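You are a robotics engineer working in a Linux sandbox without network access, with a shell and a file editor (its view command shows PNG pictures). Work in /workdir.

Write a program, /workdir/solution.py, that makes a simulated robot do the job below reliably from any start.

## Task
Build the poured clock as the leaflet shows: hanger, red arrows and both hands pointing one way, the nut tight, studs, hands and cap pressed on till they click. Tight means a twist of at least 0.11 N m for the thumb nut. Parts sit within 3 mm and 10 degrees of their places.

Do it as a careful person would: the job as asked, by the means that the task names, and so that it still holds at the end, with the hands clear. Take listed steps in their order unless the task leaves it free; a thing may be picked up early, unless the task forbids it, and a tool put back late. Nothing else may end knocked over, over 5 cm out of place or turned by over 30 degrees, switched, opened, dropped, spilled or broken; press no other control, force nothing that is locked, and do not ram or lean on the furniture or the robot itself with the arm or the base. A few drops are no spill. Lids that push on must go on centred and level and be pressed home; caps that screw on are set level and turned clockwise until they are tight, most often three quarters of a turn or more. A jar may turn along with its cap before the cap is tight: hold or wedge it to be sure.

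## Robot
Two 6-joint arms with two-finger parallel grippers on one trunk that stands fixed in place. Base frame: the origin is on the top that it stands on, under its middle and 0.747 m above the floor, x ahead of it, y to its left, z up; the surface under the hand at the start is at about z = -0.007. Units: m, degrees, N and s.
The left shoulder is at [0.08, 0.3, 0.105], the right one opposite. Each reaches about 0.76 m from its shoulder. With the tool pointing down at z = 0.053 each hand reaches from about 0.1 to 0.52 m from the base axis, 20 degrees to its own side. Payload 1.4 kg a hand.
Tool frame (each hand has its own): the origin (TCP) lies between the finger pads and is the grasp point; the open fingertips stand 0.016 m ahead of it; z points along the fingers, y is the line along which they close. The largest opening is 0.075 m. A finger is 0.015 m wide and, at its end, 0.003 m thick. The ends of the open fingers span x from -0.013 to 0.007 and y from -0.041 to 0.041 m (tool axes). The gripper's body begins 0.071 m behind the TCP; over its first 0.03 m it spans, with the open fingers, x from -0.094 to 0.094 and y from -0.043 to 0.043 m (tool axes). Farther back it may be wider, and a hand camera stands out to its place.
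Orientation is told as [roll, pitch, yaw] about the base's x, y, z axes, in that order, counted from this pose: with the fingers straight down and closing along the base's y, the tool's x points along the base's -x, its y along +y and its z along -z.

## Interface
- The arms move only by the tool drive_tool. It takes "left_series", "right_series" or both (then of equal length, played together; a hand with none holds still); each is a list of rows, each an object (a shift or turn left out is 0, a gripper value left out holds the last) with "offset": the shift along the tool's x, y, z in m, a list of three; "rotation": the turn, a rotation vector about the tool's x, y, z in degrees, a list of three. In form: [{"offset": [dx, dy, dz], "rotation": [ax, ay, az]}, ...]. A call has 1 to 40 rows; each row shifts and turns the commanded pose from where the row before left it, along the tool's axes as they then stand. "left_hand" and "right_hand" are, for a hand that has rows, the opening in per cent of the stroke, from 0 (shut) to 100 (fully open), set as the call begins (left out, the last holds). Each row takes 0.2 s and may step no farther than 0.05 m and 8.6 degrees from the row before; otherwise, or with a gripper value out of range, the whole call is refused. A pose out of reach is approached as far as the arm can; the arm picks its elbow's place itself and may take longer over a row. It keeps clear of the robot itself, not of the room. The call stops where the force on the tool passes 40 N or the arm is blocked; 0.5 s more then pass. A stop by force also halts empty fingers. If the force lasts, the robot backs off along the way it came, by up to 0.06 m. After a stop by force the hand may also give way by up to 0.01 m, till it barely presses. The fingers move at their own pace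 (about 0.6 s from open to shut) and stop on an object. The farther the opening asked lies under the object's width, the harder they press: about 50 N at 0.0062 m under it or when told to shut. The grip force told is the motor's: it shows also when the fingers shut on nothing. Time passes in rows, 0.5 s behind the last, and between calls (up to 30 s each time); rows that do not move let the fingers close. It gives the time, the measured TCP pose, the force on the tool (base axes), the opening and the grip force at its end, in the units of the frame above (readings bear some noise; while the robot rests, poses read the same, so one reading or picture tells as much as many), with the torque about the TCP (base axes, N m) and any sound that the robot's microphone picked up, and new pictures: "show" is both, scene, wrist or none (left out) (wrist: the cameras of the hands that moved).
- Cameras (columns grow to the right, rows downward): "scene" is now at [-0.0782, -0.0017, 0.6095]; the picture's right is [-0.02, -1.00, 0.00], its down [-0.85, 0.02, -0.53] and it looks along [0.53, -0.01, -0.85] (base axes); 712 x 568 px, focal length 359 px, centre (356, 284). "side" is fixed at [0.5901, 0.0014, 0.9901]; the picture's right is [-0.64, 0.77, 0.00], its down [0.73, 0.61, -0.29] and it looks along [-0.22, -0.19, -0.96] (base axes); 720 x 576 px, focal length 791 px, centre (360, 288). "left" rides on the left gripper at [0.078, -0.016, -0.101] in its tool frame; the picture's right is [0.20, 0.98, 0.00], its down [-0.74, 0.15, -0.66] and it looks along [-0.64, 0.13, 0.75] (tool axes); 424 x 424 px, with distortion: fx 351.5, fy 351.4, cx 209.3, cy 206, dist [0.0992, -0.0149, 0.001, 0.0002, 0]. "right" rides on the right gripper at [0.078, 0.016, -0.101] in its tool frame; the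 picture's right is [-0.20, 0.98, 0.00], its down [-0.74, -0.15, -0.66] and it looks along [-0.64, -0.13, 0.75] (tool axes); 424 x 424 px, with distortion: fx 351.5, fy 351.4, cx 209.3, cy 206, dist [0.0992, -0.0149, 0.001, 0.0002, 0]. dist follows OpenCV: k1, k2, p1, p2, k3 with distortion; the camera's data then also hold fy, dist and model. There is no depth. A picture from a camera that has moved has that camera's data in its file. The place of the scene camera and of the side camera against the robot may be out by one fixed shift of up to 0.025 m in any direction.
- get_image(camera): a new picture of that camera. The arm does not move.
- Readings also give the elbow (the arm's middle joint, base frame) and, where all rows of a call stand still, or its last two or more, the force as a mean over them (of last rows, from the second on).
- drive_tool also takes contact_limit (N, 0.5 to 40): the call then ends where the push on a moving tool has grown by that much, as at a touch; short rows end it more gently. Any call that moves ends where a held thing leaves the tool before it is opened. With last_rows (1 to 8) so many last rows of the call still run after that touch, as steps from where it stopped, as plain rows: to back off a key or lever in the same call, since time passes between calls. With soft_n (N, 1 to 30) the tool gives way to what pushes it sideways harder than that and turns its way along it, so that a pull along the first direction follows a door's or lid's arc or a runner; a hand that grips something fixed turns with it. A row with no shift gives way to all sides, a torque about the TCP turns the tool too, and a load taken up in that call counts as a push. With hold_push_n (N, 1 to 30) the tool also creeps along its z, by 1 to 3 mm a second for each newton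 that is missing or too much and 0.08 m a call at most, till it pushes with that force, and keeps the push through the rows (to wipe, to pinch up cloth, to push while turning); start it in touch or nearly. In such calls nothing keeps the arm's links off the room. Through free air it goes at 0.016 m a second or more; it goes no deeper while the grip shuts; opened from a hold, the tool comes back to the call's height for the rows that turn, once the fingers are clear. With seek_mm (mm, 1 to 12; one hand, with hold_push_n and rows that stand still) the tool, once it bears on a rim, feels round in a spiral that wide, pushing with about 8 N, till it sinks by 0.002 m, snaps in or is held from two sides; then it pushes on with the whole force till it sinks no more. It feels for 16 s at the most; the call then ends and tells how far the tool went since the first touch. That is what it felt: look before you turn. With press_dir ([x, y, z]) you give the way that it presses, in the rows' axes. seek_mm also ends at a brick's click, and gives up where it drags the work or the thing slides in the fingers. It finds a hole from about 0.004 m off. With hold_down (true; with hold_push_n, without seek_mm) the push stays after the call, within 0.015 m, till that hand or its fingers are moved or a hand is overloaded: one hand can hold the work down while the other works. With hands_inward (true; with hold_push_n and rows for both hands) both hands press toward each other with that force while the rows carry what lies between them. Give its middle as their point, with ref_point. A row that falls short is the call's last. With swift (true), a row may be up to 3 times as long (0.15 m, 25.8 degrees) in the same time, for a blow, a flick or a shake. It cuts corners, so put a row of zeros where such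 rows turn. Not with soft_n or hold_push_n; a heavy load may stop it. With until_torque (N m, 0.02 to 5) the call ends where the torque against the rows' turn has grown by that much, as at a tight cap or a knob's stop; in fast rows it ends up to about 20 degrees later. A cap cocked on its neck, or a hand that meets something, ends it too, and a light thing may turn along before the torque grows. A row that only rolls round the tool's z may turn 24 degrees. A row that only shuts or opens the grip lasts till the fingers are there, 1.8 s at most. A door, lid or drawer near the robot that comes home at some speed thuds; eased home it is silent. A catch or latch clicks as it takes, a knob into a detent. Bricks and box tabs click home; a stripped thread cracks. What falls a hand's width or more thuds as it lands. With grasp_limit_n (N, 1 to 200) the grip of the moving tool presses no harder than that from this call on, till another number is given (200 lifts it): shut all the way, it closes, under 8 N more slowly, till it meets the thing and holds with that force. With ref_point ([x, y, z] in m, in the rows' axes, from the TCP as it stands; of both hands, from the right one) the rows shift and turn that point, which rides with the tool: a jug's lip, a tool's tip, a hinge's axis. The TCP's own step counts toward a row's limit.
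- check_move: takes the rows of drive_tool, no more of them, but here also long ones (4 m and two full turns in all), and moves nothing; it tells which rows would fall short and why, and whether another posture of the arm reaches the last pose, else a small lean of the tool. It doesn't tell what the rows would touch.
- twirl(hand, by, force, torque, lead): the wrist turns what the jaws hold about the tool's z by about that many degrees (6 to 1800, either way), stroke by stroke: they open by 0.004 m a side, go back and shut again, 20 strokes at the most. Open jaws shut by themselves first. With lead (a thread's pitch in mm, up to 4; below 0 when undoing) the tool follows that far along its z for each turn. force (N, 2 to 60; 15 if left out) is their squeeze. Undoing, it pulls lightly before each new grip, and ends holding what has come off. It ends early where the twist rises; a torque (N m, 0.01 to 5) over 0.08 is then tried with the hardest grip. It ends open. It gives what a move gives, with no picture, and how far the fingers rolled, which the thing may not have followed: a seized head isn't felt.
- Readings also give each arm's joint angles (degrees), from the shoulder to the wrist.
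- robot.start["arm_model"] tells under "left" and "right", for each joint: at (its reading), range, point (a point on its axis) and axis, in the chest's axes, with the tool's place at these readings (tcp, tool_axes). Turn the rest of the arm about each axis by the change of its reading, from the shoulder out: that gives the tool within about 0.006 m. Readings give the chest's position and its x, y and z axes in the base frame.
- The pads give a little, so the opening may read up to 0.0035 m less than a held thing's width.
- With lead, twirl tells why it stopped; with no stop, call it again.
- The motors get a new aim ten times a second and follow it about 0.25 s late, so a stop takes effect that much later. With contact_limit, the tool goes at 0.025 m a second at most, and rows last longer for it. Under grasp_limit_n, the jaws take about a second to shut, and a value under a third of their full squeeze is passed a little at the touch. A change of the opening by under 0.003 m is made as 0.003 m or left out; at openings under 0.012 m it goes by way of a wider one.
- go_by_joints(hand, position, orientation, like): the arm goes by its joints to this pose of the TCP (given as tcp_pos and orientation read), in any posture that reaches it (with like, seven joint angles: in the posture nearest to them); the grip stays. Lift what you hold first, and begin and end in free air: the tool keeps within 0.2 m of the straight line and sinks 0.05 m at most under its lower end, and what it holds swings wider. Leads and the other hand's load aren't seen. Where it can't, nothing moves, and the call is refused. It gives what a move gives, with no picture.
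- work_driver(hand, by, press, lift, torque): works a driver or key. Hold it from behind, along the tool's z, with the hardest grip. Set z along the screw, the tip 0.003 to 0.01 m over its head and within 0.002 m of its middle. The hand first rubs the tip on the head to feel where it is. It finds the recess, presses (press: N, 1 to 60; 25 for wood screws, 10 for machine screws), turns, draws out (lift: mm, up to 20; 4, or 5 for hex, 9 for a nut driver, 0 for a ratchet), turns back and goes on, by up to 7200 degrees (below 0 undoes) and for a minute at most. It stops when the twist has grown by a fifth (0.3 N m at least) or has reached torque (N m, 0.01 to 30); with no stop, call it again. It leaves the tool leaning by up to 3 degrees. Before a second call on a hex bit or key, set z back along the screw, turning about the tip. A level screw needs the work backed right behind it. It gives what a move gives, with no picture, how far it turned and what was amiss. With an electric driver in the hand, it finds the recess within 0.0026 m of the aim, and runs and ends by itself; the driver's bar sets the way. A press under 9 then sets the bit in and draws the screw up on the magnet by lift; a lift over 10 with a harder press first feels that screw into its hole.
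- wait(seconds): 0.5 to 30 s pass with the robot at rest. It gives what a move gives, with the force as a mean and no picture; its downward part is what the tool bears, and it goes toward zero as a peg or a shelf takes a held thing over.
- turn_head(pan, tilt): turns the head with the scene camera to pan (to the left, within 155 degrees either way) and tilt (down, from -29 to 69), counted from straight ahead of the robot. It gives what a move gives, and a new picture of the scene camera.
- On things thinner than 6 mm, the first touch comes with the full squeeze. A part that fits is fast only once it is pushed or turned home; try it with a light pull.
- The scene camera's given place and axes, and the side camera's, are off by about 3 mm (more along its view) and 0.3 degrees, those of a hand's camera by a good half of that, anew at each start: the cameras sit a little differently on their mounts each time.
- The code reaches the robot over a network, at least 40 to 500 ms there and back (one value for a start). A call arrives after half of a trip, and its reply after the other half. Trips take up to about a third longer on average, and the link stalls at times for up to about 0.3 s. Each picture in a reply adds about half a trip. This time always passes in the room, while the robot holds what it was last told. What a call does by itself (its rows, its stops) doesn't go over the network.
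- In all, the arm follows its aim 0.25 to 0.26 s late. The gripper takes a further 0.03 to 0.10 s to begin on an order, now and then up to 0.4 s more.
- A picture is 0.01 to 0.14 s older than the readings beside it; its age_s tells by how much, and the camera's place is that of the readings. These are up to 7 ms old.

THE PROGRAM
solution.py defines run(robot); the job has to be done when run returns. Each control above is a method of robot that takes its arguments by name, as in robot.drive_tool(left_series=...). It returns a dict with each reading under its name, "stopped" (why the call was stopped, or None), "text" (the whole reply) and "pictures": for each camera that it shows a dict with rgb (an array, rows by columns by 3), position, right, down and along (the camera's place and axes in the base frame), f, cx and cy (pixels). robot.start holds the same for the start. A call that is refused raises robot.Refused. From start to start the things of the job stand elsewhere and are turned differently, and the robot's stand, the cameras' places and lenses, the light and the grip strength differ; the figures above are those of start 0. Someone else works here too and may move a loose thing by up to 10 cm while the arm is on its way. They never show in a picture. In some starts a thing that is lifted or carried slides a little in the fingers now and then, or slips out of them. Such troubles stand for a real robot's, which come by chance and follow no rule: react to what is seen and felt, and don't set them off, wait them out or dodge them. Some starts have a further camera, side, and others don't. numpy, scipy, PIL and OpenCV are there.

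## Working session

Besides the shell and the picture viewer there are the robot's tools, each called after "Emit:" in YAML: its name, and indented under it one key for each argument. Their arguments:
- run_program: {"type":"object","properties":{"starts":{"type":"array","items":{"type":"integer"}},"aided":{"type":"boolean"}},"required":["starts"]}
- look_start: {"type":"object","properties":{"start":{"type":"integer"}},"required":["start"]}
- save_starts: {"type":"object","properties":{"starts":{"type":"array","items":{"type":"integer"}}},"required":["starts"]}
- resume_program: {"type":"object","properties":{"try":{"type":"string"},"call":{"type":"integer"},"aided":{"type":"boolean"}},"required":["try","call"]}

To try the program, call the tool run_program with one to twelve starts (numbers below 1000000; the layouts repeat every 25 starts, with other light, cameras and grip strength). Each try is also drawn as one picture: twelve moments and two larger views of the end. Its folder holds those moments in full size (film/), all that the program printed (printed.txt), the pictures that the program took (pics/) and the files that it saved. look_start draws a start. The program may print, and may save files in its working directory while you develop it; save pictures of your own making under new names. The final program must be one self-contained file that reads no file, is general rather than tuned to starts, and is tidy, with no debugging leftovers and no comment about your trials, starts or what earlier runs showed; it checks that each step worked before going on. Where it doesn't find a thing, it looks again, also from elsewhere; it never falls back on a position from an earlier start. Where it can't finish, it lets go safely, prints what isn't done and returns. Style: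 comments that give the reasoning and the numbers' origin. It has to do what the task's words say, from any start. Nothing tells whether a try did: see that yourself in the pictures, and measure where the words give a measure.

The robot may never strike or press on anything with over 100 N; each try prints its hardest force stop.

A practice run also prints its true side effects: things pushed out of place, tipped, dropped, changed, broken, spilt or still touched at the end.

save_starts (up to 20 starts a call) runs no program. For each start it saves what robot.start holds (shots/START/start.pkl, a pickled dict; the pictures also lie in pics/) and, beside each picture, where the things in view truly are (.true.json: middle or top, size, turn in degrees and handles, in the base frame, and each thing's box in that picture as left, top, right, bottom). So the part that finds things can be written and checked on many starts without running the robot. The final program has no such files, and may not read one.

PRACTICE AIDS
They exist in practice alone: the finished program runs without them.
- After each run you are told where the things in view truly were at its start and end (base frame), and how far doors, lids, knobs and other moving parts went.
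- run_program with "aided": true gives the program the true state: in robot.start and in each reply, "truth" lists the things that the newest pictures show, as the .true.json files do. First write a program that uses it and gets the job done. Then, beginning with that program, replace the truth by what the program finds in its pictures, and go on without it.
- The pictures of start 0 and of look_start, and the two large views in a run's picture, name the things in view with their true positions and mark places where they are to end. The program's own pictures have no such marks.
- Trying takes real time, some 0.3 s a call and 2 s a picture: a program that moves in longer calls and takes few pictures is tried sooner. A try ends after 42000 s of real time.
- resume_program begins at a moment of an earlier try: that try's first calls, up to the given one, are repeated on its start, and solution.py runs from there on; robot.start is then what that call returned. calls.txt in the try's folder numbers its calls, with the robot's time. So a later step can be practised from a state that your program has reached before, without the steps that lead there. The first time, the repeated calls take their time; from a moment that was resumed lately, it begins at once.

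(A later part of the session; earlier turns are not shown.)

```bash
cd /workdir/runs/078_start47; sed -n 1,150p log.txt | grep -v "check left" | cut -c1-230; sed -n 929,950p log.txt | cut -c1-200
```

```text
   p1:  fing(179 0.99 0.5 m1.8)
  c3 l 9r at [266.5 300.1 384.4] lag [-2.2  0.3  1.8] F [-1. -2. -2.] op 24.0 {'left_hand': 32.0}  
   p2:  fing(189 0.99 0.5 m1.0)
   p3:  fing(184 0.98 0.5 m2.1)
  c7 r 14r at [ 269.6 -297.   385.9] lag [-4.  -2.6  1.6] F [ 0.  0. -4.] op 24.0 {'right_hand': 32.0}  
   p4:  fing(189 0.91 0.5 m0.8)
   p5:  hold(243 0.97 0.9 m0.6)=3.46 hold(245 0.65 0.6 m0.9)=2.40 hold!(242 0.55 0.6 m0.6) hold(247 0.61 0.6 m0.7)=2.28 boar(252 0.93 0.8 m0.7)=3.52 boar(260 0.78 0.9 m0.5)=2.59 boar!(281 0.31 0.5 m0.4) boar!(321 0.34 0.7 m0.6) di
   p6:  leaf(207 0.58 0.6 m3.1)=2.11 leaf!(97 0.58 0.8 m0.1) leaf!(184 0.14 0.6 m0.8) leaf!(189 0.40 0.6 m0.9)
  c13 l 19r at [ 356.8 -149.7   99.8] lag [-0.8 -0.6 -4.1] F [ 1. -1.  1.] op 74.8 {'left_hand': 100.0}  
   p7:  hold(402 0.93 1.0 m1.4) boar(271 0.89 0.9 m0.7) hang(57 0.84 0.1 m0.4) hang(54 0.85 0.1 m0.4) minu(44 0.93 0.4 m1.1) hour(32 0.97 0.5 m0.9)
  c16 l 10r at [159.  -39.8 161.6] lag [-2.4  1.4  2.3] F [ 1. -2.  1.] op 74.8 {'left_hand': 100.0}  
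   p8:  dial(362 0.96 0.9 m0.7) hold(250 0.98 1.0 m0.7) move(130 0.91 1.0 m1.5)
  c19 l 11r at [ 211.8 -179.4  112.9] lag [-0.9 -1.1 -3. ] F [-1.  4. -1.] op 74.8 {'left_hand': 100.0}  
   p9:  boar(234 0.91 0.8 m0.6) move(179 0.96 1.0 m0.7) hold(178 0.92 0.9 m1.1) hang(36 0.89 0.1 m0.4) rubb!(23 0.74 0.6 m0.3) thum!(21 0.67 0.0 m0.6) dial(18 1.00 0.5 m0.8)
  c22 l 18r at [270.5 297.3 385.1] lag [-3.3  2.8 -1.5] F [0. 1. 3.] op 74.8   
  c24 r 11r at [ 354.4 -228.8  130.9] lag [-1.7  0.4 -2.1] F [-0.  0. -0.] op 75.0 {'right_hand': 100.0}  
   p10:  hold(452 0.92 1.0 m2.7) boar(66 1.00 0.9 m1.4) hour(23 1.00 0.8 m0.7)
  c26 r 15r at [ 447.1 -452.3  130.2] lag [ 1.2 -1.  -0.4] F [-1.  1. -0.] op 75.0 {'right_hand': 100.0}  
   p11:  boar(483 0.94 0.9 m1.8) minu(127 0.95 1.0 m0.6) hang(74 0.64 0.8 m0.9) hang(74 0.74 0.8 m1.1) hour(60 0.98 0.9 m1.3) thum(56 0.98 1.0 m0.3) stee(44 0.89 0.0 m0.9)
  c29 r 29r at [ 186.6 -145.4  159.8] lag [-2.4 -2.  -0.1] F [ 1. -0.  1.] op 75.0 {'right_hand': 100.0}  
   p12:  dial(372 0.97 0.9 m1.8)
  c32 r 18r at [ 199.1 -254.4  130.5] lag [-0.8  0.2 -0.3] F [-0.  0. -0.] op 75.0 {'right_hand': 100.0}  
   p13:  hold(354 0.94 0.9 m0.9) move(175 0.97 1.0 m0.9) boar(56 1.00 0.9 m0.6) dial(58 0.88 0.7 m1.6)
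specks [(np.float64(0.5), 'stud', array([-418.,  730.,    6.])), (np.float64(1.2), 'cap', array([-239., 1002.,    6.])), (np.float64(2.4), 'cap', array([458., -40.,  46.])), (np.float64(0.5), 'cap', array([-401.,  553.,    6.])), 
  c35 r 11r at [ 369.3 -488.7   59. ] lag [-1.2 -1.6 -3.7] F [-1.  1. -1.] op 75.0 {'right_hand': 100.0}  
   p14:  boar(280 0.95 0.8 m1.2) rubb(67 0.96 0.4 m0.5) thum(69 1.00 1.0 m0.6) stee(55 0.73 0.1 m1.3) stee!(55 0.67 0.1 m0.8) hang(28 0.93 0.3 m1.8)
  c37 r 6r at [ 332.2 -352.4   58.1] lag [-0.9  2.1 -1.8] F [2. 0. 1.] op 75.0 {'right_hand': 100.0}  
   p15:  boar(104 1.00 0.8 m1.0) hang(105 0.83 0.0 m1.7) hang(103 0.88 0.0 m1.5) hold(52 0.71 0.7 m1.4) hold(51 0.88 0.7 m0.4)* stud(37 1.00 0.9 m0.4)=2.71 stud(41 0.71 0.6 m1.3)=2.19 stud!(44 0.50 0.5 m1.2) stud!(41 0.56 0.9 m1.0
  c39 r 15r at [ 323.4 -344.3   32.7] lag [ 0.5 -1.4 -1.4] F [ 0. -0.  1.] op 75.0 {'right_hand': 100.0}  
   p16:  boar(184 0.94 0.4 m0.6) hang(34 0.91 0.1 m0.6) rubb(29 0.86 0.5 m0.5) thum!(19 0.84 -0.0 m0.7) hold!(18 0.56 0.5 m2.9) stee!(18 0.61 0.1 m0.3) stud(48 1.00 0.7 m1.2)=2.76 stud!(52 0.50 0.2 m1.4) stud!(48 0.44 0.8 m1.9) st
   TRUE stud [ 322. -347.    6.] z [-1. 13.] yaw 0.0 tilt 0 | est [ 327.6 -345.4    4. ] yaw 0.0 tilt 0.1
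  c42 r 31r at [ 244.  -156.7   56.6] lag [-1.2  0.5 -2.3] F [-1.  1.  0.] op 75.0 {'right_hand': 100.0}  
   p17:  dial(254 0.96 0.9 m0.7)
  c45 r 18r at [ 272.1 -301.8  397.8] lag [-1.3 -1.6 -0.8] F [ 1.  1. -2.] op 75.0   
  c47 l 38r at [-399.4  708.3   51.4] lag [ 0.7  1.7 -4.6] F [-1. -0.  1.] op 74.8 {'left_hand': 100.0}  
   p18: 
  c50 l 36r at [272.1 298.8 385.4] lag [-0.5 -1.  -1.7] F [-1. -0. -4.] op 74.8   
  c52 r 14r at [ 401.9 -494.4   64.2] lag [ 1.1  0.5 -0.7] F [-1.  1. -1.] op 75.0 {'right_hand': 100.0}  
   p19:  boar(314 0.99 0.9 m1.0) thum(67 1.00 1.0 m0.3) hang(68 0.81 0.6 m0.7) hang(67 0.91 0.6 m0.5)* stee!(55 0.67 0.1 m0.7) stee(55 0.69 0.1 m0.4) rubb(47 0.96 0.5 m1.2)
  c55 r 16r at [229.2 -73.2  98. ] lag [ 0.1 -0.8  0.3] F [ 1.  2. -1.] op 75.0 {'right_hand': 100.0}  
   p20:  dial(251 0.94 0.9 m0.7) hold!(24 0.75 0.5 m1.5) stud!(34 0.00 0.3 m0.0) stud!(41 0.22 0.3 m4.2) stud!(41 0.00 0.2 m0.0) stud!(40 0.00 0.1 m0.0) stud!(44 0.11 0.3 m3.3) stud!(40 0.05 0.5 m3.2) stud!(42 0.00 0.1 m1.0) stud!
  c58 r 4r at [ 225.6 -143.    96.5] lag [-1.6 -3.   1.6] F [2. 2. 1.] op 75.0 {'right_hand': 100.0}  
   p21:  dial(218 0.90 0.9 m1.0) hold(99 0.78 0.7 m2.5) hold(104 0.82 0.7 m0.5) move(34 1.00 0.8 m0.5) stud!(37 0.22 0.4 m1.6) stud!(41 0.15 0.2 m0.7) stud!(47 0.28 0.3 m1.3) stud!(42 0.12 0.3 m1.0) stud!(47 0.04 0.5 m0.3) stud!(4
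  c61 r 15r at [ 476.3 -475.1   66.7] lag [-2.7  0.9 -3.3] F [-5.  1. -2.] op 75.0 {'right_hand': 100.0}  
   p22:  boar(345 0.94 0.9 m0.4) hang(86 0.86 0.7 m1.2) hour(72 0.89 0.6 m0.9) minu(70 0.90 0.9 m0.5) thum(57 1.00 0.9 m1.2) stee(44 0.89 0.1 m1.1)
  c64 r 17r at [225.3 -90.5  96.9] lag [-0.1  0.1  1.5] F [1. 1. 1.] op 75.0 {'right_hand': 100.0}  
   p23:  dial(253 0.98 0.9 m0.8) hold(33 0.79 0.7 m1.2) hold!(34 0.68 0.7 m0.4) stud!(37 0.00 0.2 m0.0) stud!(39 0.00 0.3 m0.0) stud!(43 0.00 0.1 m0.0) stud!(41 0.00 0.1 m0.0) stud!(39 0.00 0.3 m0.0) stud!(41 0.00 0.3 m0.0) stud!(
  c67 r 17r at [ 480.4 -454.6   63.4] lag [ 5.   1.8 -0.4] F [-2.  1.  0.] op 75.0 {'right_hand': 100.0}  
   p24:  boar(386 0.93 0.9 m0.7) hang(108 0.67 0.9 m0.1) hang(104 0.67 0.8 m1.3) hour(104 0.96 0.7 m1.0) minu(57 0.93 0.9 m0.8)
  c70 r 21r at [137.3 -85.4  91.7] lag [-0.8 -0.7  0. ] F [ 1.  1. -1.] op 75.0 {'right_hand': 100.0}  
   p25:  dial(295 0.90 0.9 m1.0)
  c73 r 14r at [ 272.3 -299.1  393.1] lag [-1.5 -3.4  3.9] F [ 1.  2. -2.] op 75.0   
  c77 l 38r at [-395.3  708.3   47.2] lag [-1.7  2.5 -0.9] F [ 2. -3.  0.] op 74.8 {'left_hand': 100.0}  
   p26: 
  route crowding 1.1 rows 14.8
  c80 l 17r at [ -5.7 355.8  52.7] lag [ 3.3 -3.6 -1.4] F [-1.  1.  1.] op 74.8 {'left_hand': 100.0}  
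   p27: 
  route crowding 1.4 rows 33.7
  c84 l 34r at [269.6 296.4 388.3] lag [ 1.4  1.5 -1.6] F [0. 1. 2.] op 74.8   
  c86 r 14r at [ 362.8 -427.8   56.1] lag [-2.  -1.8 -3. ] F [-0. -0.  1.] op 75.0 {'right_hand': 100.0}  
   p28:  boar(286 0.90 0.9 m0.9) hang(79 1.00 0.1 m0.7) hour!(46 0.54 0.9 m1.6) hour(45 0.71 0.8 m1.6) stud(35 1.00 0.7 m0.5)=2.53 stud!(40 0.60 0.5 m1.9) stud!(44 0.39 0.7 m1.0) stud!(41 0.44 0.4 m1.2) stud!(38 0.42 0.5 m0.9) stu
  c88 r 12r at [ 357.3 -424.7   33.2] lag [-0.5  0.   0.5] F [ 1. -1. -0.] op 75.0 {'right_hand': 100.0}  
   p29:  boar(186 0.91 0.5 m1.1) hang(50 0.80 0.1 m1.2) hang(46 0.80 0.1 m1.5) rubb(39 0.95 0.8 m0.7) stee(32 0.84 0.1 m0.2) stud!(51 0.55 0.7 m4.2) stud!(51 0.49 0.8 m2.3) stud!(46 0.41 0.6 m2.0) stud!(45 0.56 0.7 m3.0) stud!(41 
   TRUE stud [ 354. -426.    6.] z [-1. 13.] yaw -20.0 tilt 180 | est [ 360.3 -424.9    4. ] yaw 112.7 tilt 180.0
  c90 r 14r at [ 622.6 -566.1   45.9] lag [-1.  -3.4  0.2] F [-0.  0.  0.] op 75.0 {'right_hand': 100.0}  
   p30:  stud!(45 0.53 0.9 m1.9) stud!(37 0.65 0.7 m0.5) stud!(39 0.38 0.9 m1.1) stud!(40 0.33 0.9 m2.2) stud!(46 0.30 0.8 m0.8) stud!(39 0.33 0.8 m1.7) stud!(40 0.30 0.8 m1.6) stud!(39 0.56 0.9 m0.5) stud!(38 0.37 0.8 m0.9) stud!
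  c92 r 23r at [ 577.  -532.7   54.2] lag [-3.6  0.2 -1.2] F [-2.  0.  0.] op 75.0 {'right_hand': 100.0}  
   p31:  boar(161 0.82 0.9 m4.4) boar(161 0.87 0.9 m2.3) minu(119 0.95 1.0 m2.6) stud(38 0.97 0.8 m0.5)=2.80 stud!(41 0.46 0.8 m1.4) stud(38 0.74 0.7 m1.0)=2.42 stud(43 0.72 0.6 m1.0)=2.42 stud!(39 0.41 0.8 m1.5) stud!(42 0.43 0.8
  c94 r 23r at [ 577.5 -542.5   35.6] lag [-0.2 -0.6 -3.3] F [-2.  1.  1.] op 75.0 {'right_hand': 100.0}  
   p32:  boar(112 0.88 0.8 m1.5) minu(56 0.95 0.9 m4.1) stud(33 0.97 0.5 m0.4)=2.52 stud!(33 0.61 0.7 m2.2) stud!(42 0.45 0.6 m2.2) stud!(37 0.59 0.8 m4.7) stud!(44 0.61 0.8 m3.4) stud!(28 0.61 0.6 m3.3) stud!(32 0.59 0.7 m2.9) st
   TRUE stud [ 571. -541.    6.] z [-1. 13.] yaw 49.0 tilt 0 | est [ 579.6 -538.6    3.8] yaw 0.0 tilt 0.0
  c97 r 26r at [ 244.1 -156.8   56.7] lag [-0.8  0.2 -3. ] F [ 0. -0.  1.] op 75.0 {'right_hand': 100.0}  
   p33:  dial(254 0.97 0.9 m0.4)
  c100 r 39r at [ 553.5 -536.2   61.1] lag [ 1.9 -2.6  1.4] F [-3.  3. -1.] op 75.0 {'right_hand': 100.0}  
   p34:  boar(236 0.94 0.8 m1.4) thum(84 1.00 1.0 m1.5) minu(51 0.98 0.1 m0.2) stud(35 0.91 0.9 m0.9)
  c102 r 16r at [ 404.4 -490.5   63.2] lag [-1.4  0.3  1.5] F [ 2. -1.  1.] op 75.0 {'right_hand': 100.0}  
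   p35:  boar(335 0.99 0.9 m0.7) thum(69 0.97 1.0 m0.5) hang(70 0.84 0.6 m0.7) stee(57 0.72 0.1 m0.3) stee(57 0.72 0.1 m0.2) rubb(46 0.93 0.6 m0.6) stud(22 1.00 0.7 m0.8)
  c105 r 16r at [229.8 -72.2  97. ] lag [-0.3 -1.9  0.7] F [2. 0. 0.] op 75.0 {'right_hand': 100.0}  
   p36:  dial(247 0.96 1.0 m0.6) hold!(24 0.75 0.5 m1.6) stud!(37 0.00 0.3 m0.0) stud!(41 0.12 0.5 m2.7) stud!(43 0.00 0.3 m0.0) stud!(42 0.00 0.1 m0.0) stud!(45 0.00 -0.0 m0.1) stud!(40 0.10 0.7 m3.4) stud!(43 0.05 0.1 m1.4) stud
  c108 r 4r at [ 224.7 -144.1  100.1] lag [-0.  -2.2 -2.7] F [0. 1. 1.] op 75.0 {'right_hand': 100.0}  
   p37:  dial(212 0.90 1.0 m1.1) hold(105 0.87 0.7 m1.5) move(42 1.00 0.9 m0.2)
  c111 r 11r at [ 274.8 -302.3  395.6] lag [-3.8 -1.2  1.4] F [-1.  1. -3.] op 75.0   
  route crowding 2.0 rows 46.0
  c115 l 40r at [-178.6  864.6  271.6] lag [2.3 1.4 0.2] F [ 2. -2. -1.] op 74.8 {'left_hand': 100.0}  
  c116 l 8r at [-242.6  957.2  157.9] lag [ 26.2   1.1 -76.9] F [  2. -10.   6.] op 74.4 {'left_hand': 100.0}  
   p38: 
  route crowding 1.8 rows 46.0
  c121 l 40r at [-66.1 644.4 412.5] lag [ 322.9 -272.7  -33.5] F [-1.  3.  6.] op 74.8   {'left hand out of reach, approached as far as the arm can': 'row 16 (row 16: joint 4 at its end (1 is at the shoulder); short by 0.024 m and
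  c122 l 31r at [-56.2 624.4 417.3] lag [ 323.4 -326.1  -40.6] F [0. 1. 2.] op 74.8   {'left hand out of reach, approached as far as the arm can': 'row 1 (row 1: joint 4 at its end (1 is at the shoulder); short by 0.011 m and 0.0 
  c123 l 30r at [-49.5 607.2 419.6] lag [ 316.7 -309.   -42.6] F [0. 1. 2.] op 74.8   {'left hand out of reach, approached as far as the arm can': 'row 1 (row 1: joint 4 at its end (1 is at the shoulder); short by 0.021 m and 0.0 
  c148 l 29r at [ 33.7 602.7 416.7] lag [ 233.7 -304.3  -38.1] F [1. 0. 2.] op 74.8   {'left hand out of reach, approached as far as the arm can': 'row 5 (row 5: joint 4 at its end (1 is at the shoulder); short by 0.021 m and 7.0 
  c149 l 25r at [114.1 576.7 416.3] lag [ 153.4 -277.7  -36.1] F [ 1. -2. -5.] op 74.8   {'left hand out of reach, approached as far as the arm can': 'row 5 (row 5: joint 4 at its end (1 is at the shoulder); short by 0.009 m and 3
  c150 l 21r at [186.  524.3 418.1] lag [  82.  -224.6  -36.3] F [-1. -0. -1.] op 74.8   {'left hand out of reach, approached as far as the arm can': 'row 6 (row 6: joint 4 at its end (1 is at the shoulder); short by 0.009 m and 3
   TRUE holder [ 422. -221.   15.] z [-1. 32.] yaw -53.0 tilt 0 | est [ 426.3 -219.9   13.3] yaw -52.2 tilt 0.0
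   TRUE dial [209. -79.  36.] z [34. 39.] yaw -71.0 tilt 0 | est [212.2 -79.6  34.6] yaw -70.0 tilt 0.1
   TRUE movement [ 252. -262.   27.] z [-1. 56.] yaw 32.0 tilt 0 | est [ 256.9 -262.6   25.4] yaw 32.7 tilt 0.1
== surveyed call 150 real 203s cpu 20s
  c163 l 16r at [216.  480.6 417.7] lag [  52.4 -180.4  -35.3] F [0. 1. 4.] op 74.8   {'left hand out of reach, approached as far as the arm can': 'row 4 (row 4: joint 4 at its end (1 is at the shoulder); short by 0.007 m and 3.0 
  c164 l 13r at [240.1 430.1 419.1] lag [  29.1 -129.7  -36. ] F [-1.  1. -1.] op 74.8   {'left hand out of reach, approached as far as the arm can': 'row 5 (row 5: joint 4 at its end (1 is at the shoulder); short by 0.006 m and 3
  c165 l 9r at [253.1 368.5 422.3] lag [ 17.2 -68.2 -38.6] F [-1.  0.  1.] op 74.8   {'left hand out of reach, approached as far as the arm can': 'row 6 (row 6: joint 4 at its end (1 is at the shoulder); short by 0.007 m and 3.0 d
TROUBLE the left arm fell short: joint 4 at its end (1 is at the shoulder)
== trouble call 165 real 209s cpu 21s
  c166 l 3r at [254.4 365.8 421.9] lag [ 18.6 -23.5 -35.9] F [-2.  0. -1.] op 74.8 {'left_hand': 100.0}  
  c168 l 6r at [254.  366.8 422.7] lag [14.6 12.8 38.1] F [ 1. -0.  0.] op 74.8   {'left hand out of reach, approached as far as the arm can': 'row 1 (row 1: joint 4 at its end (1 is at the shoulder); short by 0.023 m and 4.0 degr
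  c169 l 6r at [253.8 368.1 423.6] lag [14.7 11.4 37.2] F [ 1. -1. -1.] op 74.8   {'left hand out of reach, approached as far as the arm can': 'row 1 (row 1: joint 4 at its end (1 is at the shoulder); short by 0.023 m and 4.0 degr
  c170 l 6r at [254.5 369.3 424.2] lag [14.  10.4 36.6] F [ 0. -1. -2.] op 74.8   {'left hand out of reach, approached as far as the arm can': 'row 1 (row 1: joint 4 at its end (1 is at the shoulder); short by 0.023 m and 4.0 degr
  c172 l 4r at [256.2 323.9 427.7] lag [ 15.6 -24.1 -42.2] F [-0.  2. -2.] op 74.8   
  c174 r 10r at [ 365.8 -220.9  148.4] lag [ 1.4  0.7 -3.2] F [-1. -1.  1.] op 75.0 {'right_hand': 100.0}  
   p39:  hold(454 0.93 1.0 m1.5) boar(71 1.00 0.9 m1.2)
  c177 r 10r at [ 181.1 -261.6  150.6] lag [-1.   0.9 -1.5] F [ 0. -0.  0.] op 75.0 {'right_hand': 100.0}  
   p40:  hold(384 0.92 1.0 m0.8) boar(316 0.97 0.9 m1.4) move(172 0.95 1.0 m0.7) hang(60 0.93 0.2 m0.9) minu(51 0.92 0.8 m1.2) hour(39 0.95 0.7 m0.6) rubb(30 1.00 0.7 m0.2) stud(24 1.00 0.8 m1.3) stud(19 0.89 0.4 m0.9) stee(18 0.8
== put minute hand call 738 real 1640s cpu 81s
  c739 r 3r at [ 416.2 -228.9  118.3] lag [ 0.8 -0.4  0.2] F [-1.  0. -0.] op 39.6 {'right_hand': 52.8}  
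  c740 r 11r at [ 403.5 -229.4  179.7] lag [ 0.1 -2.   2.4] F [-0.  1. -1.] op 39.6   
  c741 r 4r at [ 439.  -230.1  187.7] lag [ 0.6 -0.5 -0.5] F [ 1. -1.  0.] op 39.6   
  c742 r 15r at [ 369.6 -221.3  151. ] lag [-1.6  0.6 -1. ] F [-3. -3. -2.] op 74.8 {'right_hand': 100.0}  
   p246:  dial(274 0.95 0.8 m0.9) hold(144 0.85 0.8 m1.0) minu(109 0.94 1.0 m2.8) boar(76 0.89 0.9 m1.0) thum(50 0.94 0.8 m0.6) hour(43 0.93 0.5 m0.5) stud(36 0.97 0.7 m0.4) stud(32 1.00 0.8 m0.6) stu
  c745 r 9r at [ 270.6 -304.6  397.4] lag [-0.1  0.6  2.7] F [1. 2. 4.] op 74.8   
  c749 l 33r at [-388.9  562.3   53.4] lag [-1.2 -2.4  0.9] F [ 2. -2. -0.] op 75.0 {'left_hand': 100.0}  
   p247:  cap!(39 0.41 0.4 m1.9) cap!(44 0.39 0.3 m1.7) cap!(44 0.39 0.3 m3.1) cap!(44 0.39 0.4 m1.9) cap!(45 0.31 0.5 m2.3) cap!(42 0.31 0.5 m2.3) cap!(43 0.35 0.4 m2.2) cap!(40 0.30 0.2 m1.9) cap!(4
  c752 l 24r at [-205.9  911.6  153.8] lag [ 32.3   3.1 -11.2] F [-6. -2.  3.] op 74.8 {'left_hand': 100.0}  
   p248: 
  c755 l 40r at [232.1 337.6 413.8] lag [ 25.4  18.4 -29.1] F [-0.  1.  2.] op 75.0 {'left_hand': 100.0}  
  c756 l 31r at [395.4 -89.  146.2] lag [ 42.8  40.  -54.8] F [-1.  2. -0.] op 75.0 {'left_hand': 100.0}  
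   p249:  dial(324 0.93 0.9 m1.7) boar(160 0.96 0.9 m0.7) hold(158 0.89 0.9 m1.6) minu(96 0.89 0.9 m0.9) thum(36 1.00 0.6 m0.5) hour(37 0.89 0.1 m0.6) hour!(40 0.80 0.1 m0.4) stud(28 0.96 0.7 m0.6) st
  c760 l 15r at [ 261.2 -138.4   58.2] lag [-6.   0.  -2.5] F [ 4. -5.  2.] op 75.0 {'left_hand': 100.0}  
   p250:  dial(173 0.97 0.8 m1.4) hold(125 0.72 0.3 m0.8) hold(125 0.72 0.3 m0.5) stud(31 0.97 0.5 m0.6) stud(30 1.00 0.4 m0.6) puck(18 1.00 0.9 m1.2) cap(38 1.00 0.7 m0.3)=2.88 cap(46 0.72 0.5 m1.1)=
  c763 l 10r at [ 252.5 -128.9   51.1] lag [-2.7 -0.5  2.7] F [ 0. -1. -1.] op 75.0 {'left_hand': 100.0}  
   p251:  boar(194 0.88 0.6 m0.2) hold(65 0.82 0.6 m1.3) hold(65 0.89 0.6 m0.9) dial(40 0.93 0.7 m1.4) puck(26 0.85 0.9 m3.2) cap(43 0.98 0.6 m0.2)=2.95 cap!(40 0.62 0.5 m1.9) cap!(42 0.52 0.6 m3.9) c
   TRUE cap [ 249. -145.    5.] z [-1. 11.] yaw -142.0 tilt 0 | est [ 253.2 -145.1    4.7] yaw 0.0 tilt 0.0
  c766 l 18r at [271.7 300.  386. ] lag [-4.2  0.1  1. ] F [1. 1. 2.] op 75.0   
plan cap right lean 4 way 4 tip 0 cost 1.5 pick 0.3 1 stations
  c770 r 14r at [ 254.3 -144.7   49.1] lag [-1.6  0.6 -3.5] F [ 1. -1. -0.] op 30.8 {'right_hand': 41.333333333333336}  
```

```bash
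cd /workdir/runs/078_start47; ls pics | head -12; cd /workdir/dev; ./E <<'X'
import cv2,glob,numpy as np
fs=sorted(glob.glob('/workdir/runs/078_start47/pics/*scene.png'))[:4]
print(fs)
ims=[cv2.imread(f) for f in fs]
cv2.imwrite('/workdir/v/a.png',np.vstack([np.hstack(ims[:2]),np.hstack(ims[2:4])]))
X
```

```text
000_left.json
000_left.png
000_right.json
000_right.png
000_scene.json
000_scene.png
000_side.json
000_side.png
001_left.json
001_left.png
004_left.json
004_left.png
['/workdir/runs/078_start47/pics/000_scene.png', '/workdir/runs/078_start47/pics/010_scene.png', '/workdir/runs/078_start47/pics/011_scene.png', '/workdir/runs/078_start47/pics/012_scene.png']
```

View /workdir/v/a.png

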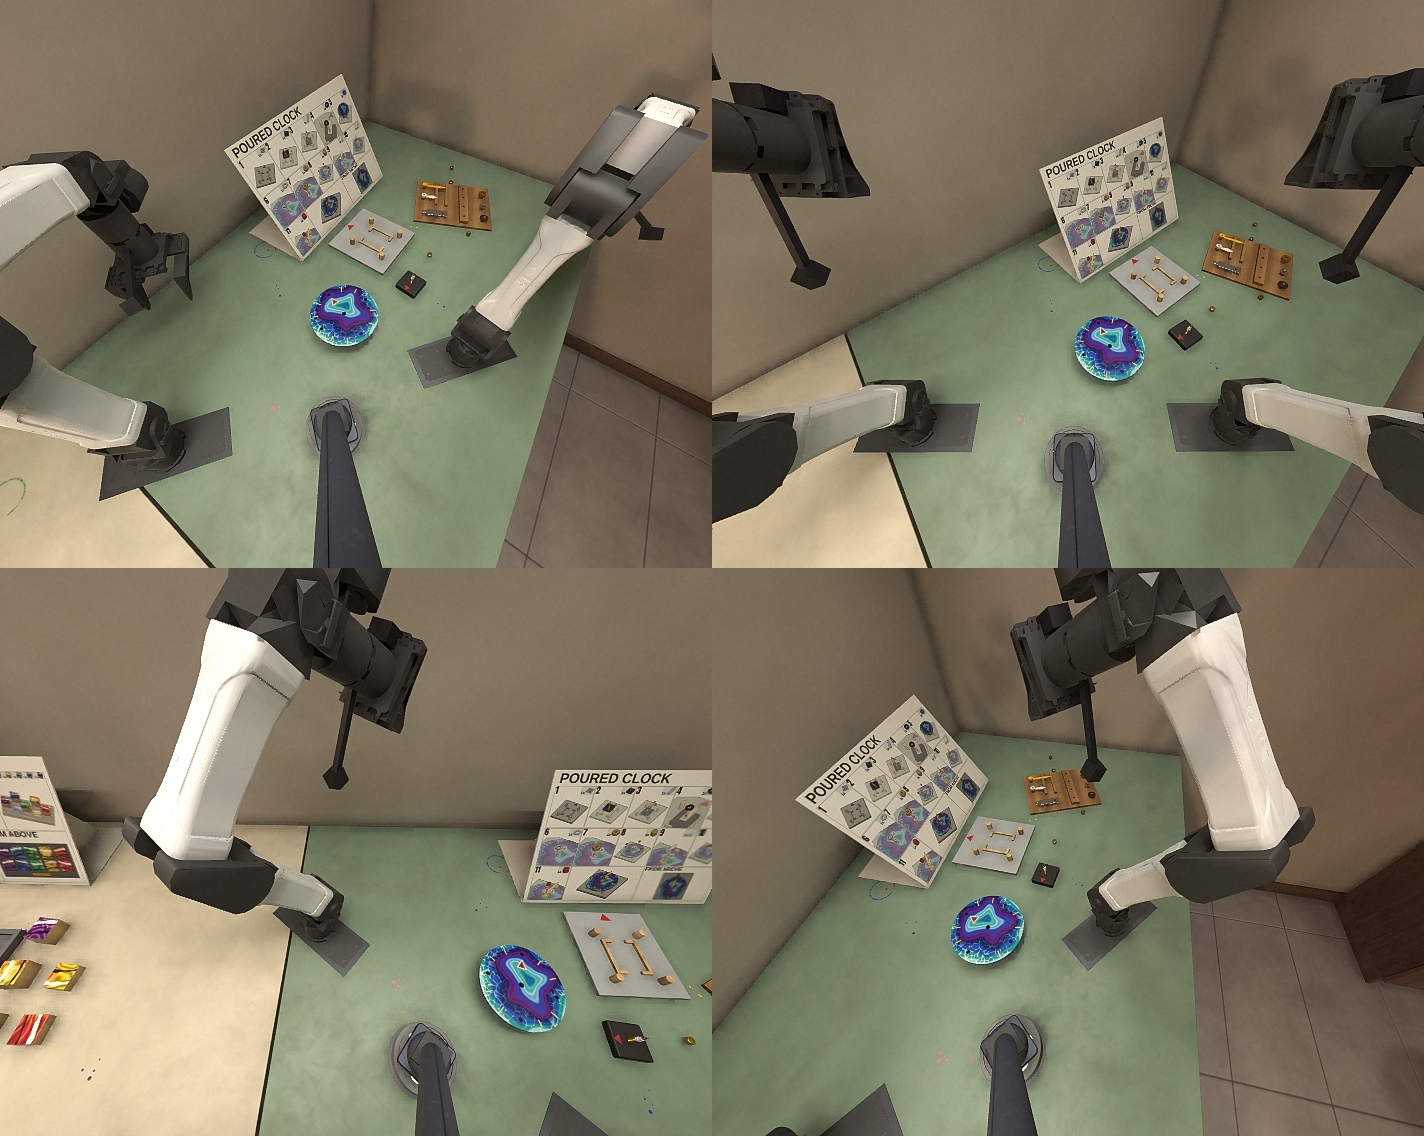

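```bash
cd /workdir/runs/078_start43; grep -B9 -A3 TROUBLE log.txt | cut -c1-210
```

```text
   miss [0.28 1.25 0.62]
  c98 r 3r at [ 420.1 -130.9   28.4] lag [1.1 1.5 0.4] F [-1. -1.  0.] op 20.8 {'grasp_limit_n': 200, 'right_hand': 0.0}  
  c99 r 6r at [ 420.5 -130.9   59.5] lag [0.8 0.2 4.8] F [ 0. -1. -1.] op 20.8   
   p35:  boar(138 0.92 0.9 m0.4) hour(83 0.93 0.7 m0.5) hang(75 0.75 0.0 m0.6) hang(76 0.62 0.1 m1.1) minu(50 0.86 0.9 m0.3)
   in hand [-0.09  0.38  0.77  0.25 -0.05  0.2 ]
   TRUE hanger [ 452. -133.   47.] z [46. 48.] yaw -107.0 tilt 0 | est [ 443.  -137.5   49.1] yaw -106.8 tilt 0.3
== held hanger call 100 real 138s cpu 16s
  c101 r 23r at [436.7  85.5  97.9] lag [ 1.1  1.7 -0.2] F [-1. -1. -1.] op 20.8   
   p36:  hold(211 0.64 1.0 m3.5) hold(213 0.98 1.0 m2.9)* move(152 0.91 0.6 m1.8) hang(75 0.67 0.5 m0.9) hang(76 0.68 0.5 m0.4) dial(45 0.89 0.1 m2.1) dial(45 0.82 0.1 m1.3)
TROUBLE a pose is out of the right arm's reach
== trouble call 102 real 147s cpu 17s
  c103 r 12r at [422.8  60.8 156.7] lag [-8.3 -7.3  3.2] F [ 0.  0. -2.] op 20.8   
  c104 r 3r at [427.7  65.6 163.8] lag [8.6 5.6 4.9] F [1. 2. 0.] op 20.8   
--
  c700 r 2r at [437.3  87.1  93.8] lag [-2.3  1.9  1.8] F [-2. -0. -1.] op 13.4   
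   p263:  dial(134 0.81 0.9 m2.7) dial(134 0.84 0.9 m1.2) minu(126 0.97 0.7 m0.5) hour(101 0.91 0.1 m0.5) hour(101 0.91 0.1 m0.2) thum(63 0.97 0.9 m0.3) stud(41 1.00 0.7 m2.3) stud(37 0.92 0.8 m0.9) stee!(29 0.
   miss [-0.25  0.97  0.11]
  c702 r 5r at [438.1  87.2  84.6] lag [-2.   2.6  5.1] F [2. 2. 0.] op 13.4   
   p264:  minu(126 0.98 0.7 m0.4) dial(132 0.84 0.8 m1.6) hour(100 0.88 0.0 m1.7) hour(102 0.96 0.0 m1.0) thum(63 0.95 0.9 m2.0) stud(47 0.89 0.7 m1.0) stud(40 1.00 0.7 m1.9) stee!(29 0.38 0.5 m1.1)
   off [1.44 0.08 7.39]
  c704 r 5r at [437.1  86.7  81.6] lag [-2.2  3.5 -1.2] F [1. 2. 2.] op 13.4   
   p265:  dial(129 0.89 0.9 m0.8) minu(125 0.98 0.7 m0.4) hour!(94 0.77 0.0 m1.7) hour(102 0.91 0.0 m1.4) thum(64 0.77 0.9 m2.7) thum(64 0.98 0.9 m1.3)* stud(48 0.79 0.7 m1.1) stud(49 0.84 0.7 m0.5) stud(43 1.0
   off [1.55 0.69 5.96]
TROUBLE a pose is out of the right arm's reach
== trouble call 705 real 1604s cpu 79s
  c706 r 11r at [423.9  75.3 145.5] lag [-2.   1.4  5.6] F [ 0. -1.  0.] op 13.4   
  c707 r 3r at [436.9  90.1 146.6] lag [-2.4  2.2 11.1] F [ 1. -0. -2.] op 13.4   
--
  c724 r 2r at [435.3  86.5  92.7] lag [-0.8  1.6 -2.2] F [-0. -1.  1.] op 13.4   
   p271:  dial(135 0.86 0.9 m1.6) minu(125 0.84 0.7 m0.6) hour(105 0.94 0.1 m0.4) hour(105 0.95 0.1 m0.1) thum(68 0.94 0.9 m0.3) stud(44 1.00 0.7 m1.0) stud(36 0.97 0.8 m1.1) stee!(18 0.28 0.5 m1.1) move!(18 0.
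   miss [-0.1   2.43  0.57]
  c726 r 2r at [438.5  89.3  94.6] lag [-1.   1.7 -2.6] F [-1. -0.  0.] op 13.4   
   p272:  dial(133 0.83 0.9 m2.7) minu(125 0.83 0.7 m0.5) hour(106 0.93 0.1 m1.0) hour(105 0.92 0.1 m0.3) thum(66 0.95 0.9 m0.5) stud(41 1.00 0.7 m0.7) stud(37 0.92 0.8 m1.1) move!(17 0.41 0.5 m1.0) stee!(18 0.
   miss [0.12 2.49 0.35]
  c728 r 2r at [435.9  85.5  92.5] lag [-0.9  2.6 -2.5] F [-1. -2. -1.] op 13.4   
   p273:  dial(134 0.87 0.9 m0.9) minu(125 0.81 0.7 m0.5) minu(127 0.95 0.6 m0.3)* hour(106 0.92 0.1 m1.0) hour(106 0.92 0.1 m0.3) thum(66 0.94 0.9 m0.6) stud(40 1.00 0.7 m0.7) stud(37 0.92 0.8 m0.7) move!(17 0
   miss [0.18 2.65 0.27]
TROUBLE a pose is out of the right arm's reach
== trouble call 729 real 1642s cpu 82s
  c730 r 12r at [412.9  62.7 152. ] lag [-2.   1.3  6.1] F [ 0.  0. -0.] op 13.4   
  c732 r 14r at [ 262.1 -307.1  376.9] lag [-1.4  0.6 -0.5] F [-0.  1.  2.] op 13.2   
```

```bash
cd /workdir/runs/078_start31; awk '/^plan cap/,0' log.txt | cut -c1-190 | head -70
```

```text
plan cap right lean 4 way 3 tip 0 cost 1.6 pick 0.5 1 stations
  c567 r 9r at [417.8 -72.2  47.8] lag [ 1.4  2.1 -3.4] F [-2. -1. -0.] op 30.8 {'right_hand': 41.333333333333336}  
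   p189:  hold!(50 0.52 0.7 m1.4) hold!(53 0.57 0.7 m0.6) cap(39 1.00 0.8 m0.6)
  c569 r 3r at [418.5 -71.5  25.1] lag [-1.7  0.7 -3.6] F [1. 0. 2.] op 22.8 {'right_hand': 30.666666666666668}  
   p190:  hold!(46 0.59 0.5 m1.1) hold!(46 0.48 0.5 m0.5) cap(40 1.00 0.8 m0.3)
  c571 r 2r at [419.2 -70.7  15.5] lag [-2.5 -0.2 -3.9] F [-0.  0.  0.] op 22.8   
   p191:  cap(44 1.00 0.8 m0.2) hold(32 0.75 0.5 m1.1) hold!(34 0.50 0.5 m0.7)
   miss [-1.1  -1.06 -0.05]
  c573 r 3r at [419.3 -71.   14.8] lag [-0.9 -0.8 -0.2] F [ 1. -0.  1.] op 11.0 {'grasp_limit_n': 200, 'right_hand': 0.0}  
  c574 r 5r at [420.4 -70.8  39.7] lag [-0.4  0.1  3.4] F [-1. -1. -0.] op 11.0   
   p192:  hold!(49 0.45 0.6 m0.8) hold!(50 0.42 0.6 m0.3) cap(24 0.96 0.7 m0.4)
   in hand [-1.1  -0.87  0.58  0.17  0.08 -0.07]
   TRUE cap [415. -76.  27.] z [21. 33.] yaw -137.0 tilt 0 | est [418.2 -72.1  27.3] yaw 0.0 tilt 0.5
== held cap call 575 real 1355s cpu 60s
  c576 r 9r at [ 369.1 -212.5  103.5] lag [-1.2 -1.4 -2.6] F [0. 0. 1.] op 11.0   
   p193:  dial(154 0.94 0.8 m2.7) minu(82 0.95 0.9 m1.1) hold!(66 0.56 0.5 m3.6) hold(67 0.97 0.5 m0.8)* thum(60 0.88 0.9 m1.7) hour(51 0.88 0.5 m1.5) stud(39 0.90 0.8 m1.5) stud(35 1.00 0.7
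  c578 r 3r at [ 367.6 -210.7   88.3] lag [-0.5 -0.9 -2.3] F [0. 0. 0.] op 11.0   
   p194:  dial(159 0.88 0.8 m3.3) hold!(64 0.38 0.7 m2.5) hold(62 0.92 0.7 m0.5)* thum(61 0.82 0.9 m1.5) thum(61 0.82 0.9 m0.6) minu!(52 0.37 0.9 m2.3) minu(53 0.91 0.9 m2.4)* hour(45 0.91 0
   miss [-0.08 -1.54  0.36]
  c580 r 2r at [ 368.2 -209.8   88.4] lag [-0.4 -0.7  0.1] F [-1.  0.  0.] op 11.0   
   p195:  dial(159 0.87 0.8 m2.7) hold!(63 0.40 0.7 m2.7) hold(63 0.97 0.7 m0.4)* thum(59 0.86 0.9 m1.4) minu(53 0.91 0.9 m0.6) hour(46 0.91 0.5 m0.4) stud(42 0.88 0.8 m0.8) stud(36 1.00 0.7
   miss [-0.18 -1.28  0.34]
  c582 r 5r at [ 367.4 -209.1   83.4] lag [-0.9 -0.2 -6.6] F [-2. -0.  3.] op 11.0   
   p196:  dial(163 0.90 0.8 m2.3) thum!(62 0.47 0.8 m2.2) thum(62 0.85 0.9 m1.7)* hold!(61 0.34 0.7 m2.3) hold(61 0.92 0.7 m0.5)* stud(41 0.98 0.8 m1.1) minu(46 0.87 0.9 m1.1) stud(36 1.00 0
   off [0.51 1.36 5.08]
  c584 r 12r at [ 367.5 -209.2   83.8] lag [ 1.5  1.8 -5.1] F [ 1. -0.  3.] op 11.0   
   off ~
   p197:  dial(156 0.91 0.8 m1.8) hold!(60 0.32 0.7 m1.9) hold(61 0.85 0.7 m0.4)* thum!(63 0.59 0.9 m6.1) thum(63 0.84 0.9 m2.9)* stud(43 0.98 0.8 m2.1) hour(40 0.97 0.5 m1.6) minu(43 0.95 0
   off [0.1  0.57 5.07]
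  c586 r 12r at [ 368.6 -207.6   83.7] lag [-3.4 -3.8 -9.4] F [-1. -1.  4.] op 11.0   
   off ~
   p198:  dial(161 0.90 0.8 m4.8) thum!(63 0.32 0.8 m3.1) thum(63 0.89 0.9 m2.2)* hold(60 0.87 0.7 m2.0) minu!(47 0.34 0.9 m2.1) minu(41 0.90 0.9 m2.0)* stud!(41 0.59 0.8 m3.5) stud(42 0.88 
   off [0.99 3.62 5.07]
  c588 r 7r at [ 367.5 -206.6   83.8] lag [-1.4 -1.2 -8.1] F [1. 1. 5.] op 11.0   
   p199:  dial(166 0.92 0.8 m1.3) thum(63 0.92 0.9 m0.7) hold(58 0.79 0.7 m2.8) hold(58 0.95 0.7 m0.6)* hour(47 0.89 0.5 m3.3) stud(40 0.88 0.8 m1.5) minu(47 0.91 0.9 m1.0) stud(38 0.97 0.7 
   off [0.2  3.38 5.15]
  c590 r 12r at [ 367.3 -206.7   84.1] lag [ 1.   2.  -5.7] F [ 0. -0.  2.] op 11.0   
   off ~
   p200:  dial(164 0.93 0.8 m1.4) hold(60 0.70 0.7 m3.1) hold(60 0.93 0.7 m0.4)* thum(61 0.77 0.9 m3.7) thum(61 0.87 0.9 m1.6) hour(46 0.89 0.5 m1.4) minu(48 0.90 0.9 m0.6) stud(42 0.95 0.8 
   off [0.06 2.23 5.24]
  c592 r 7r at [ 367.6 -208.7   83.6] lag [-1.3 -0.5 -7.9] F [-0.  0.  5.] op 11.0   
   p201:  dial(165 0.92 0.8 m3.4) thum(64 0.86 0.9 m0.4) hold(59 0.68 0.7 m3.1) hold(59 0.92 0.7 m0.6)* stud(44 0.82 0.8 m2.8) stud(41 0.95 0.8 m1.2)* hour(47 0.89 0.5 m3.6) minu(46 0.87 0.9
   off [-0.09  2.91  5.23]
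  c594 r 12r at [ 367.4 -206.8   84. ] lag [ 0.7  1.8 -5.8] F [-2. -2.  2.] op 11.0   
   off ~
   p202:  dial(165 0.92 0.8 m1.6) thum(61 0.89 0.9 m0.4) hold(60 0.72 0.7 m3.5) hold(60 0.92 0.7 m0.3)* hour(39 0.87 0.5 m3.4) minu(42 0.88 0.9 m1.5) stud(41 0.90 0.8 m0.8) stud(38 0.95 0.7 
   off [-0.02  1.62  5.3 ]
  c596 r 7r at [ 367.3 -208.    83.9] lag [-1.1 -0.2 -7.7] F [2. 0. 6.] op 11.0   
   p203:  dial(165 0.92 0.8 m2.4) thum(64 0.83 0.9 m0.5) hold!(60 0.63 0.7 m2.8) hold(60 0.97 0.7 m0.5)* stud(41 0.90 0.8 m3.0) hour!(39 0.64 0.5 m2.4) hour(38 0.95 0.5 m1.2)* minu(38 0.82 0
   off [-0.5   1.81  5.32]
  c598 r 12r at [ 367.4 -208.2   84.2] lag [-0.8  1.7 -7.3] F [-1.  0.  3.] op 11.0   
   off ~
   p204:  dial(159 0.89 0.8 m1.7) thum(62 0.87 0.9 m0.8) hold!(60 0.38 0.7 m2.9) hold(59 0.93 0.7 m0.5)* stud(43 0.79 0.8 m4.1) stud(43 1.00 0.8 m1.8)* hour(37 0.92 0.5 m3.5) minu(43 0.86 0.
   off [-0.33  0.56  5.54]
  c600 r 12r at [ 367.  -206.8   84.3] lag [ 0.1 -2.9 -6.2] F [4. 1. 5.] op 11.0   
   off ~
   p205:  dial(166 0.91 0.8 m3.4) thum(61 0.87 0.9 m0.9) hold!(61 0.59 0.7 m3.1) hold(61 0.90 0.7 m0.5)* stud(43 0.93 0.8 m1.3) minu(42 0.86 0.7 m2.6) hour(46 0.91 0.5 m1.0) stud(34 0.97 0.7
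   off [-0.85  2.39  5.48]
  c602 r 7r at [ 367.7 -207.4   83.8] lag [-1.4 -0.8 -7.8] F [1. 1. 6.] op 11.0   
   p206:  dial(165 0.88 0.8 m3.7) thum(61 0.87 0.9 m1.3) hold!(59 0.44 0.7 m3.3) hold(59 0.93 0.7 m0.6)* minu(48 0.85 0.9 m3.6) stud(41 0.93 0.8 m0.4) hour(48 0.90 0.5 m1.1) stud(37 0.97 0.7
   off [0.13 2.96 5.43]
  c604 r 12r at [ 367.7 -206.1   84.1] lag [ 0.6  2.3 -6.3] F [-3. -2.  2.] op 11.0   
   off ~
   p207:  dial(163 0.86 0.8 m1.4) thum(62 0.85 0.9 m0.8) hold!(59 0.32 0.7 m2.5) hold(59 0.92 0.7 m0.5)* stud(44 0.91 0.8 m2.2) minu(41 0.80 0.9 m2.6) minu(33 0.76 0.9 m1.1) hour(42 0.95 0.5
   off [0.34 0.83 5.45]
  c606 r 7r at [ 366.5 -205.5   83.8] lag [-1.1  0.7 -7.7] F [0. 0. 3.] op 11.0   
   p208:  dial(165 0.90 0.8 m3.8) thum(61 0.90 0.9 m1.3) hold!(59 0.36 0.7 m2.2) hold(59 0.92 0.7 m0.5)* stud(44 0.89 0.8 m2.9) hour(49 0.86 0.5 m2.9) stud(37 0.95 0.7 m1.9) minu(45 0.89 0.7
   off [-0.94  3.88  5.38]
  c608 r 12r at [ 366.3 -204.4   84.1] lag [ 0.3  1.9 -7. ] F [-1. -1.  4.] op 11.0   
   off ~
```

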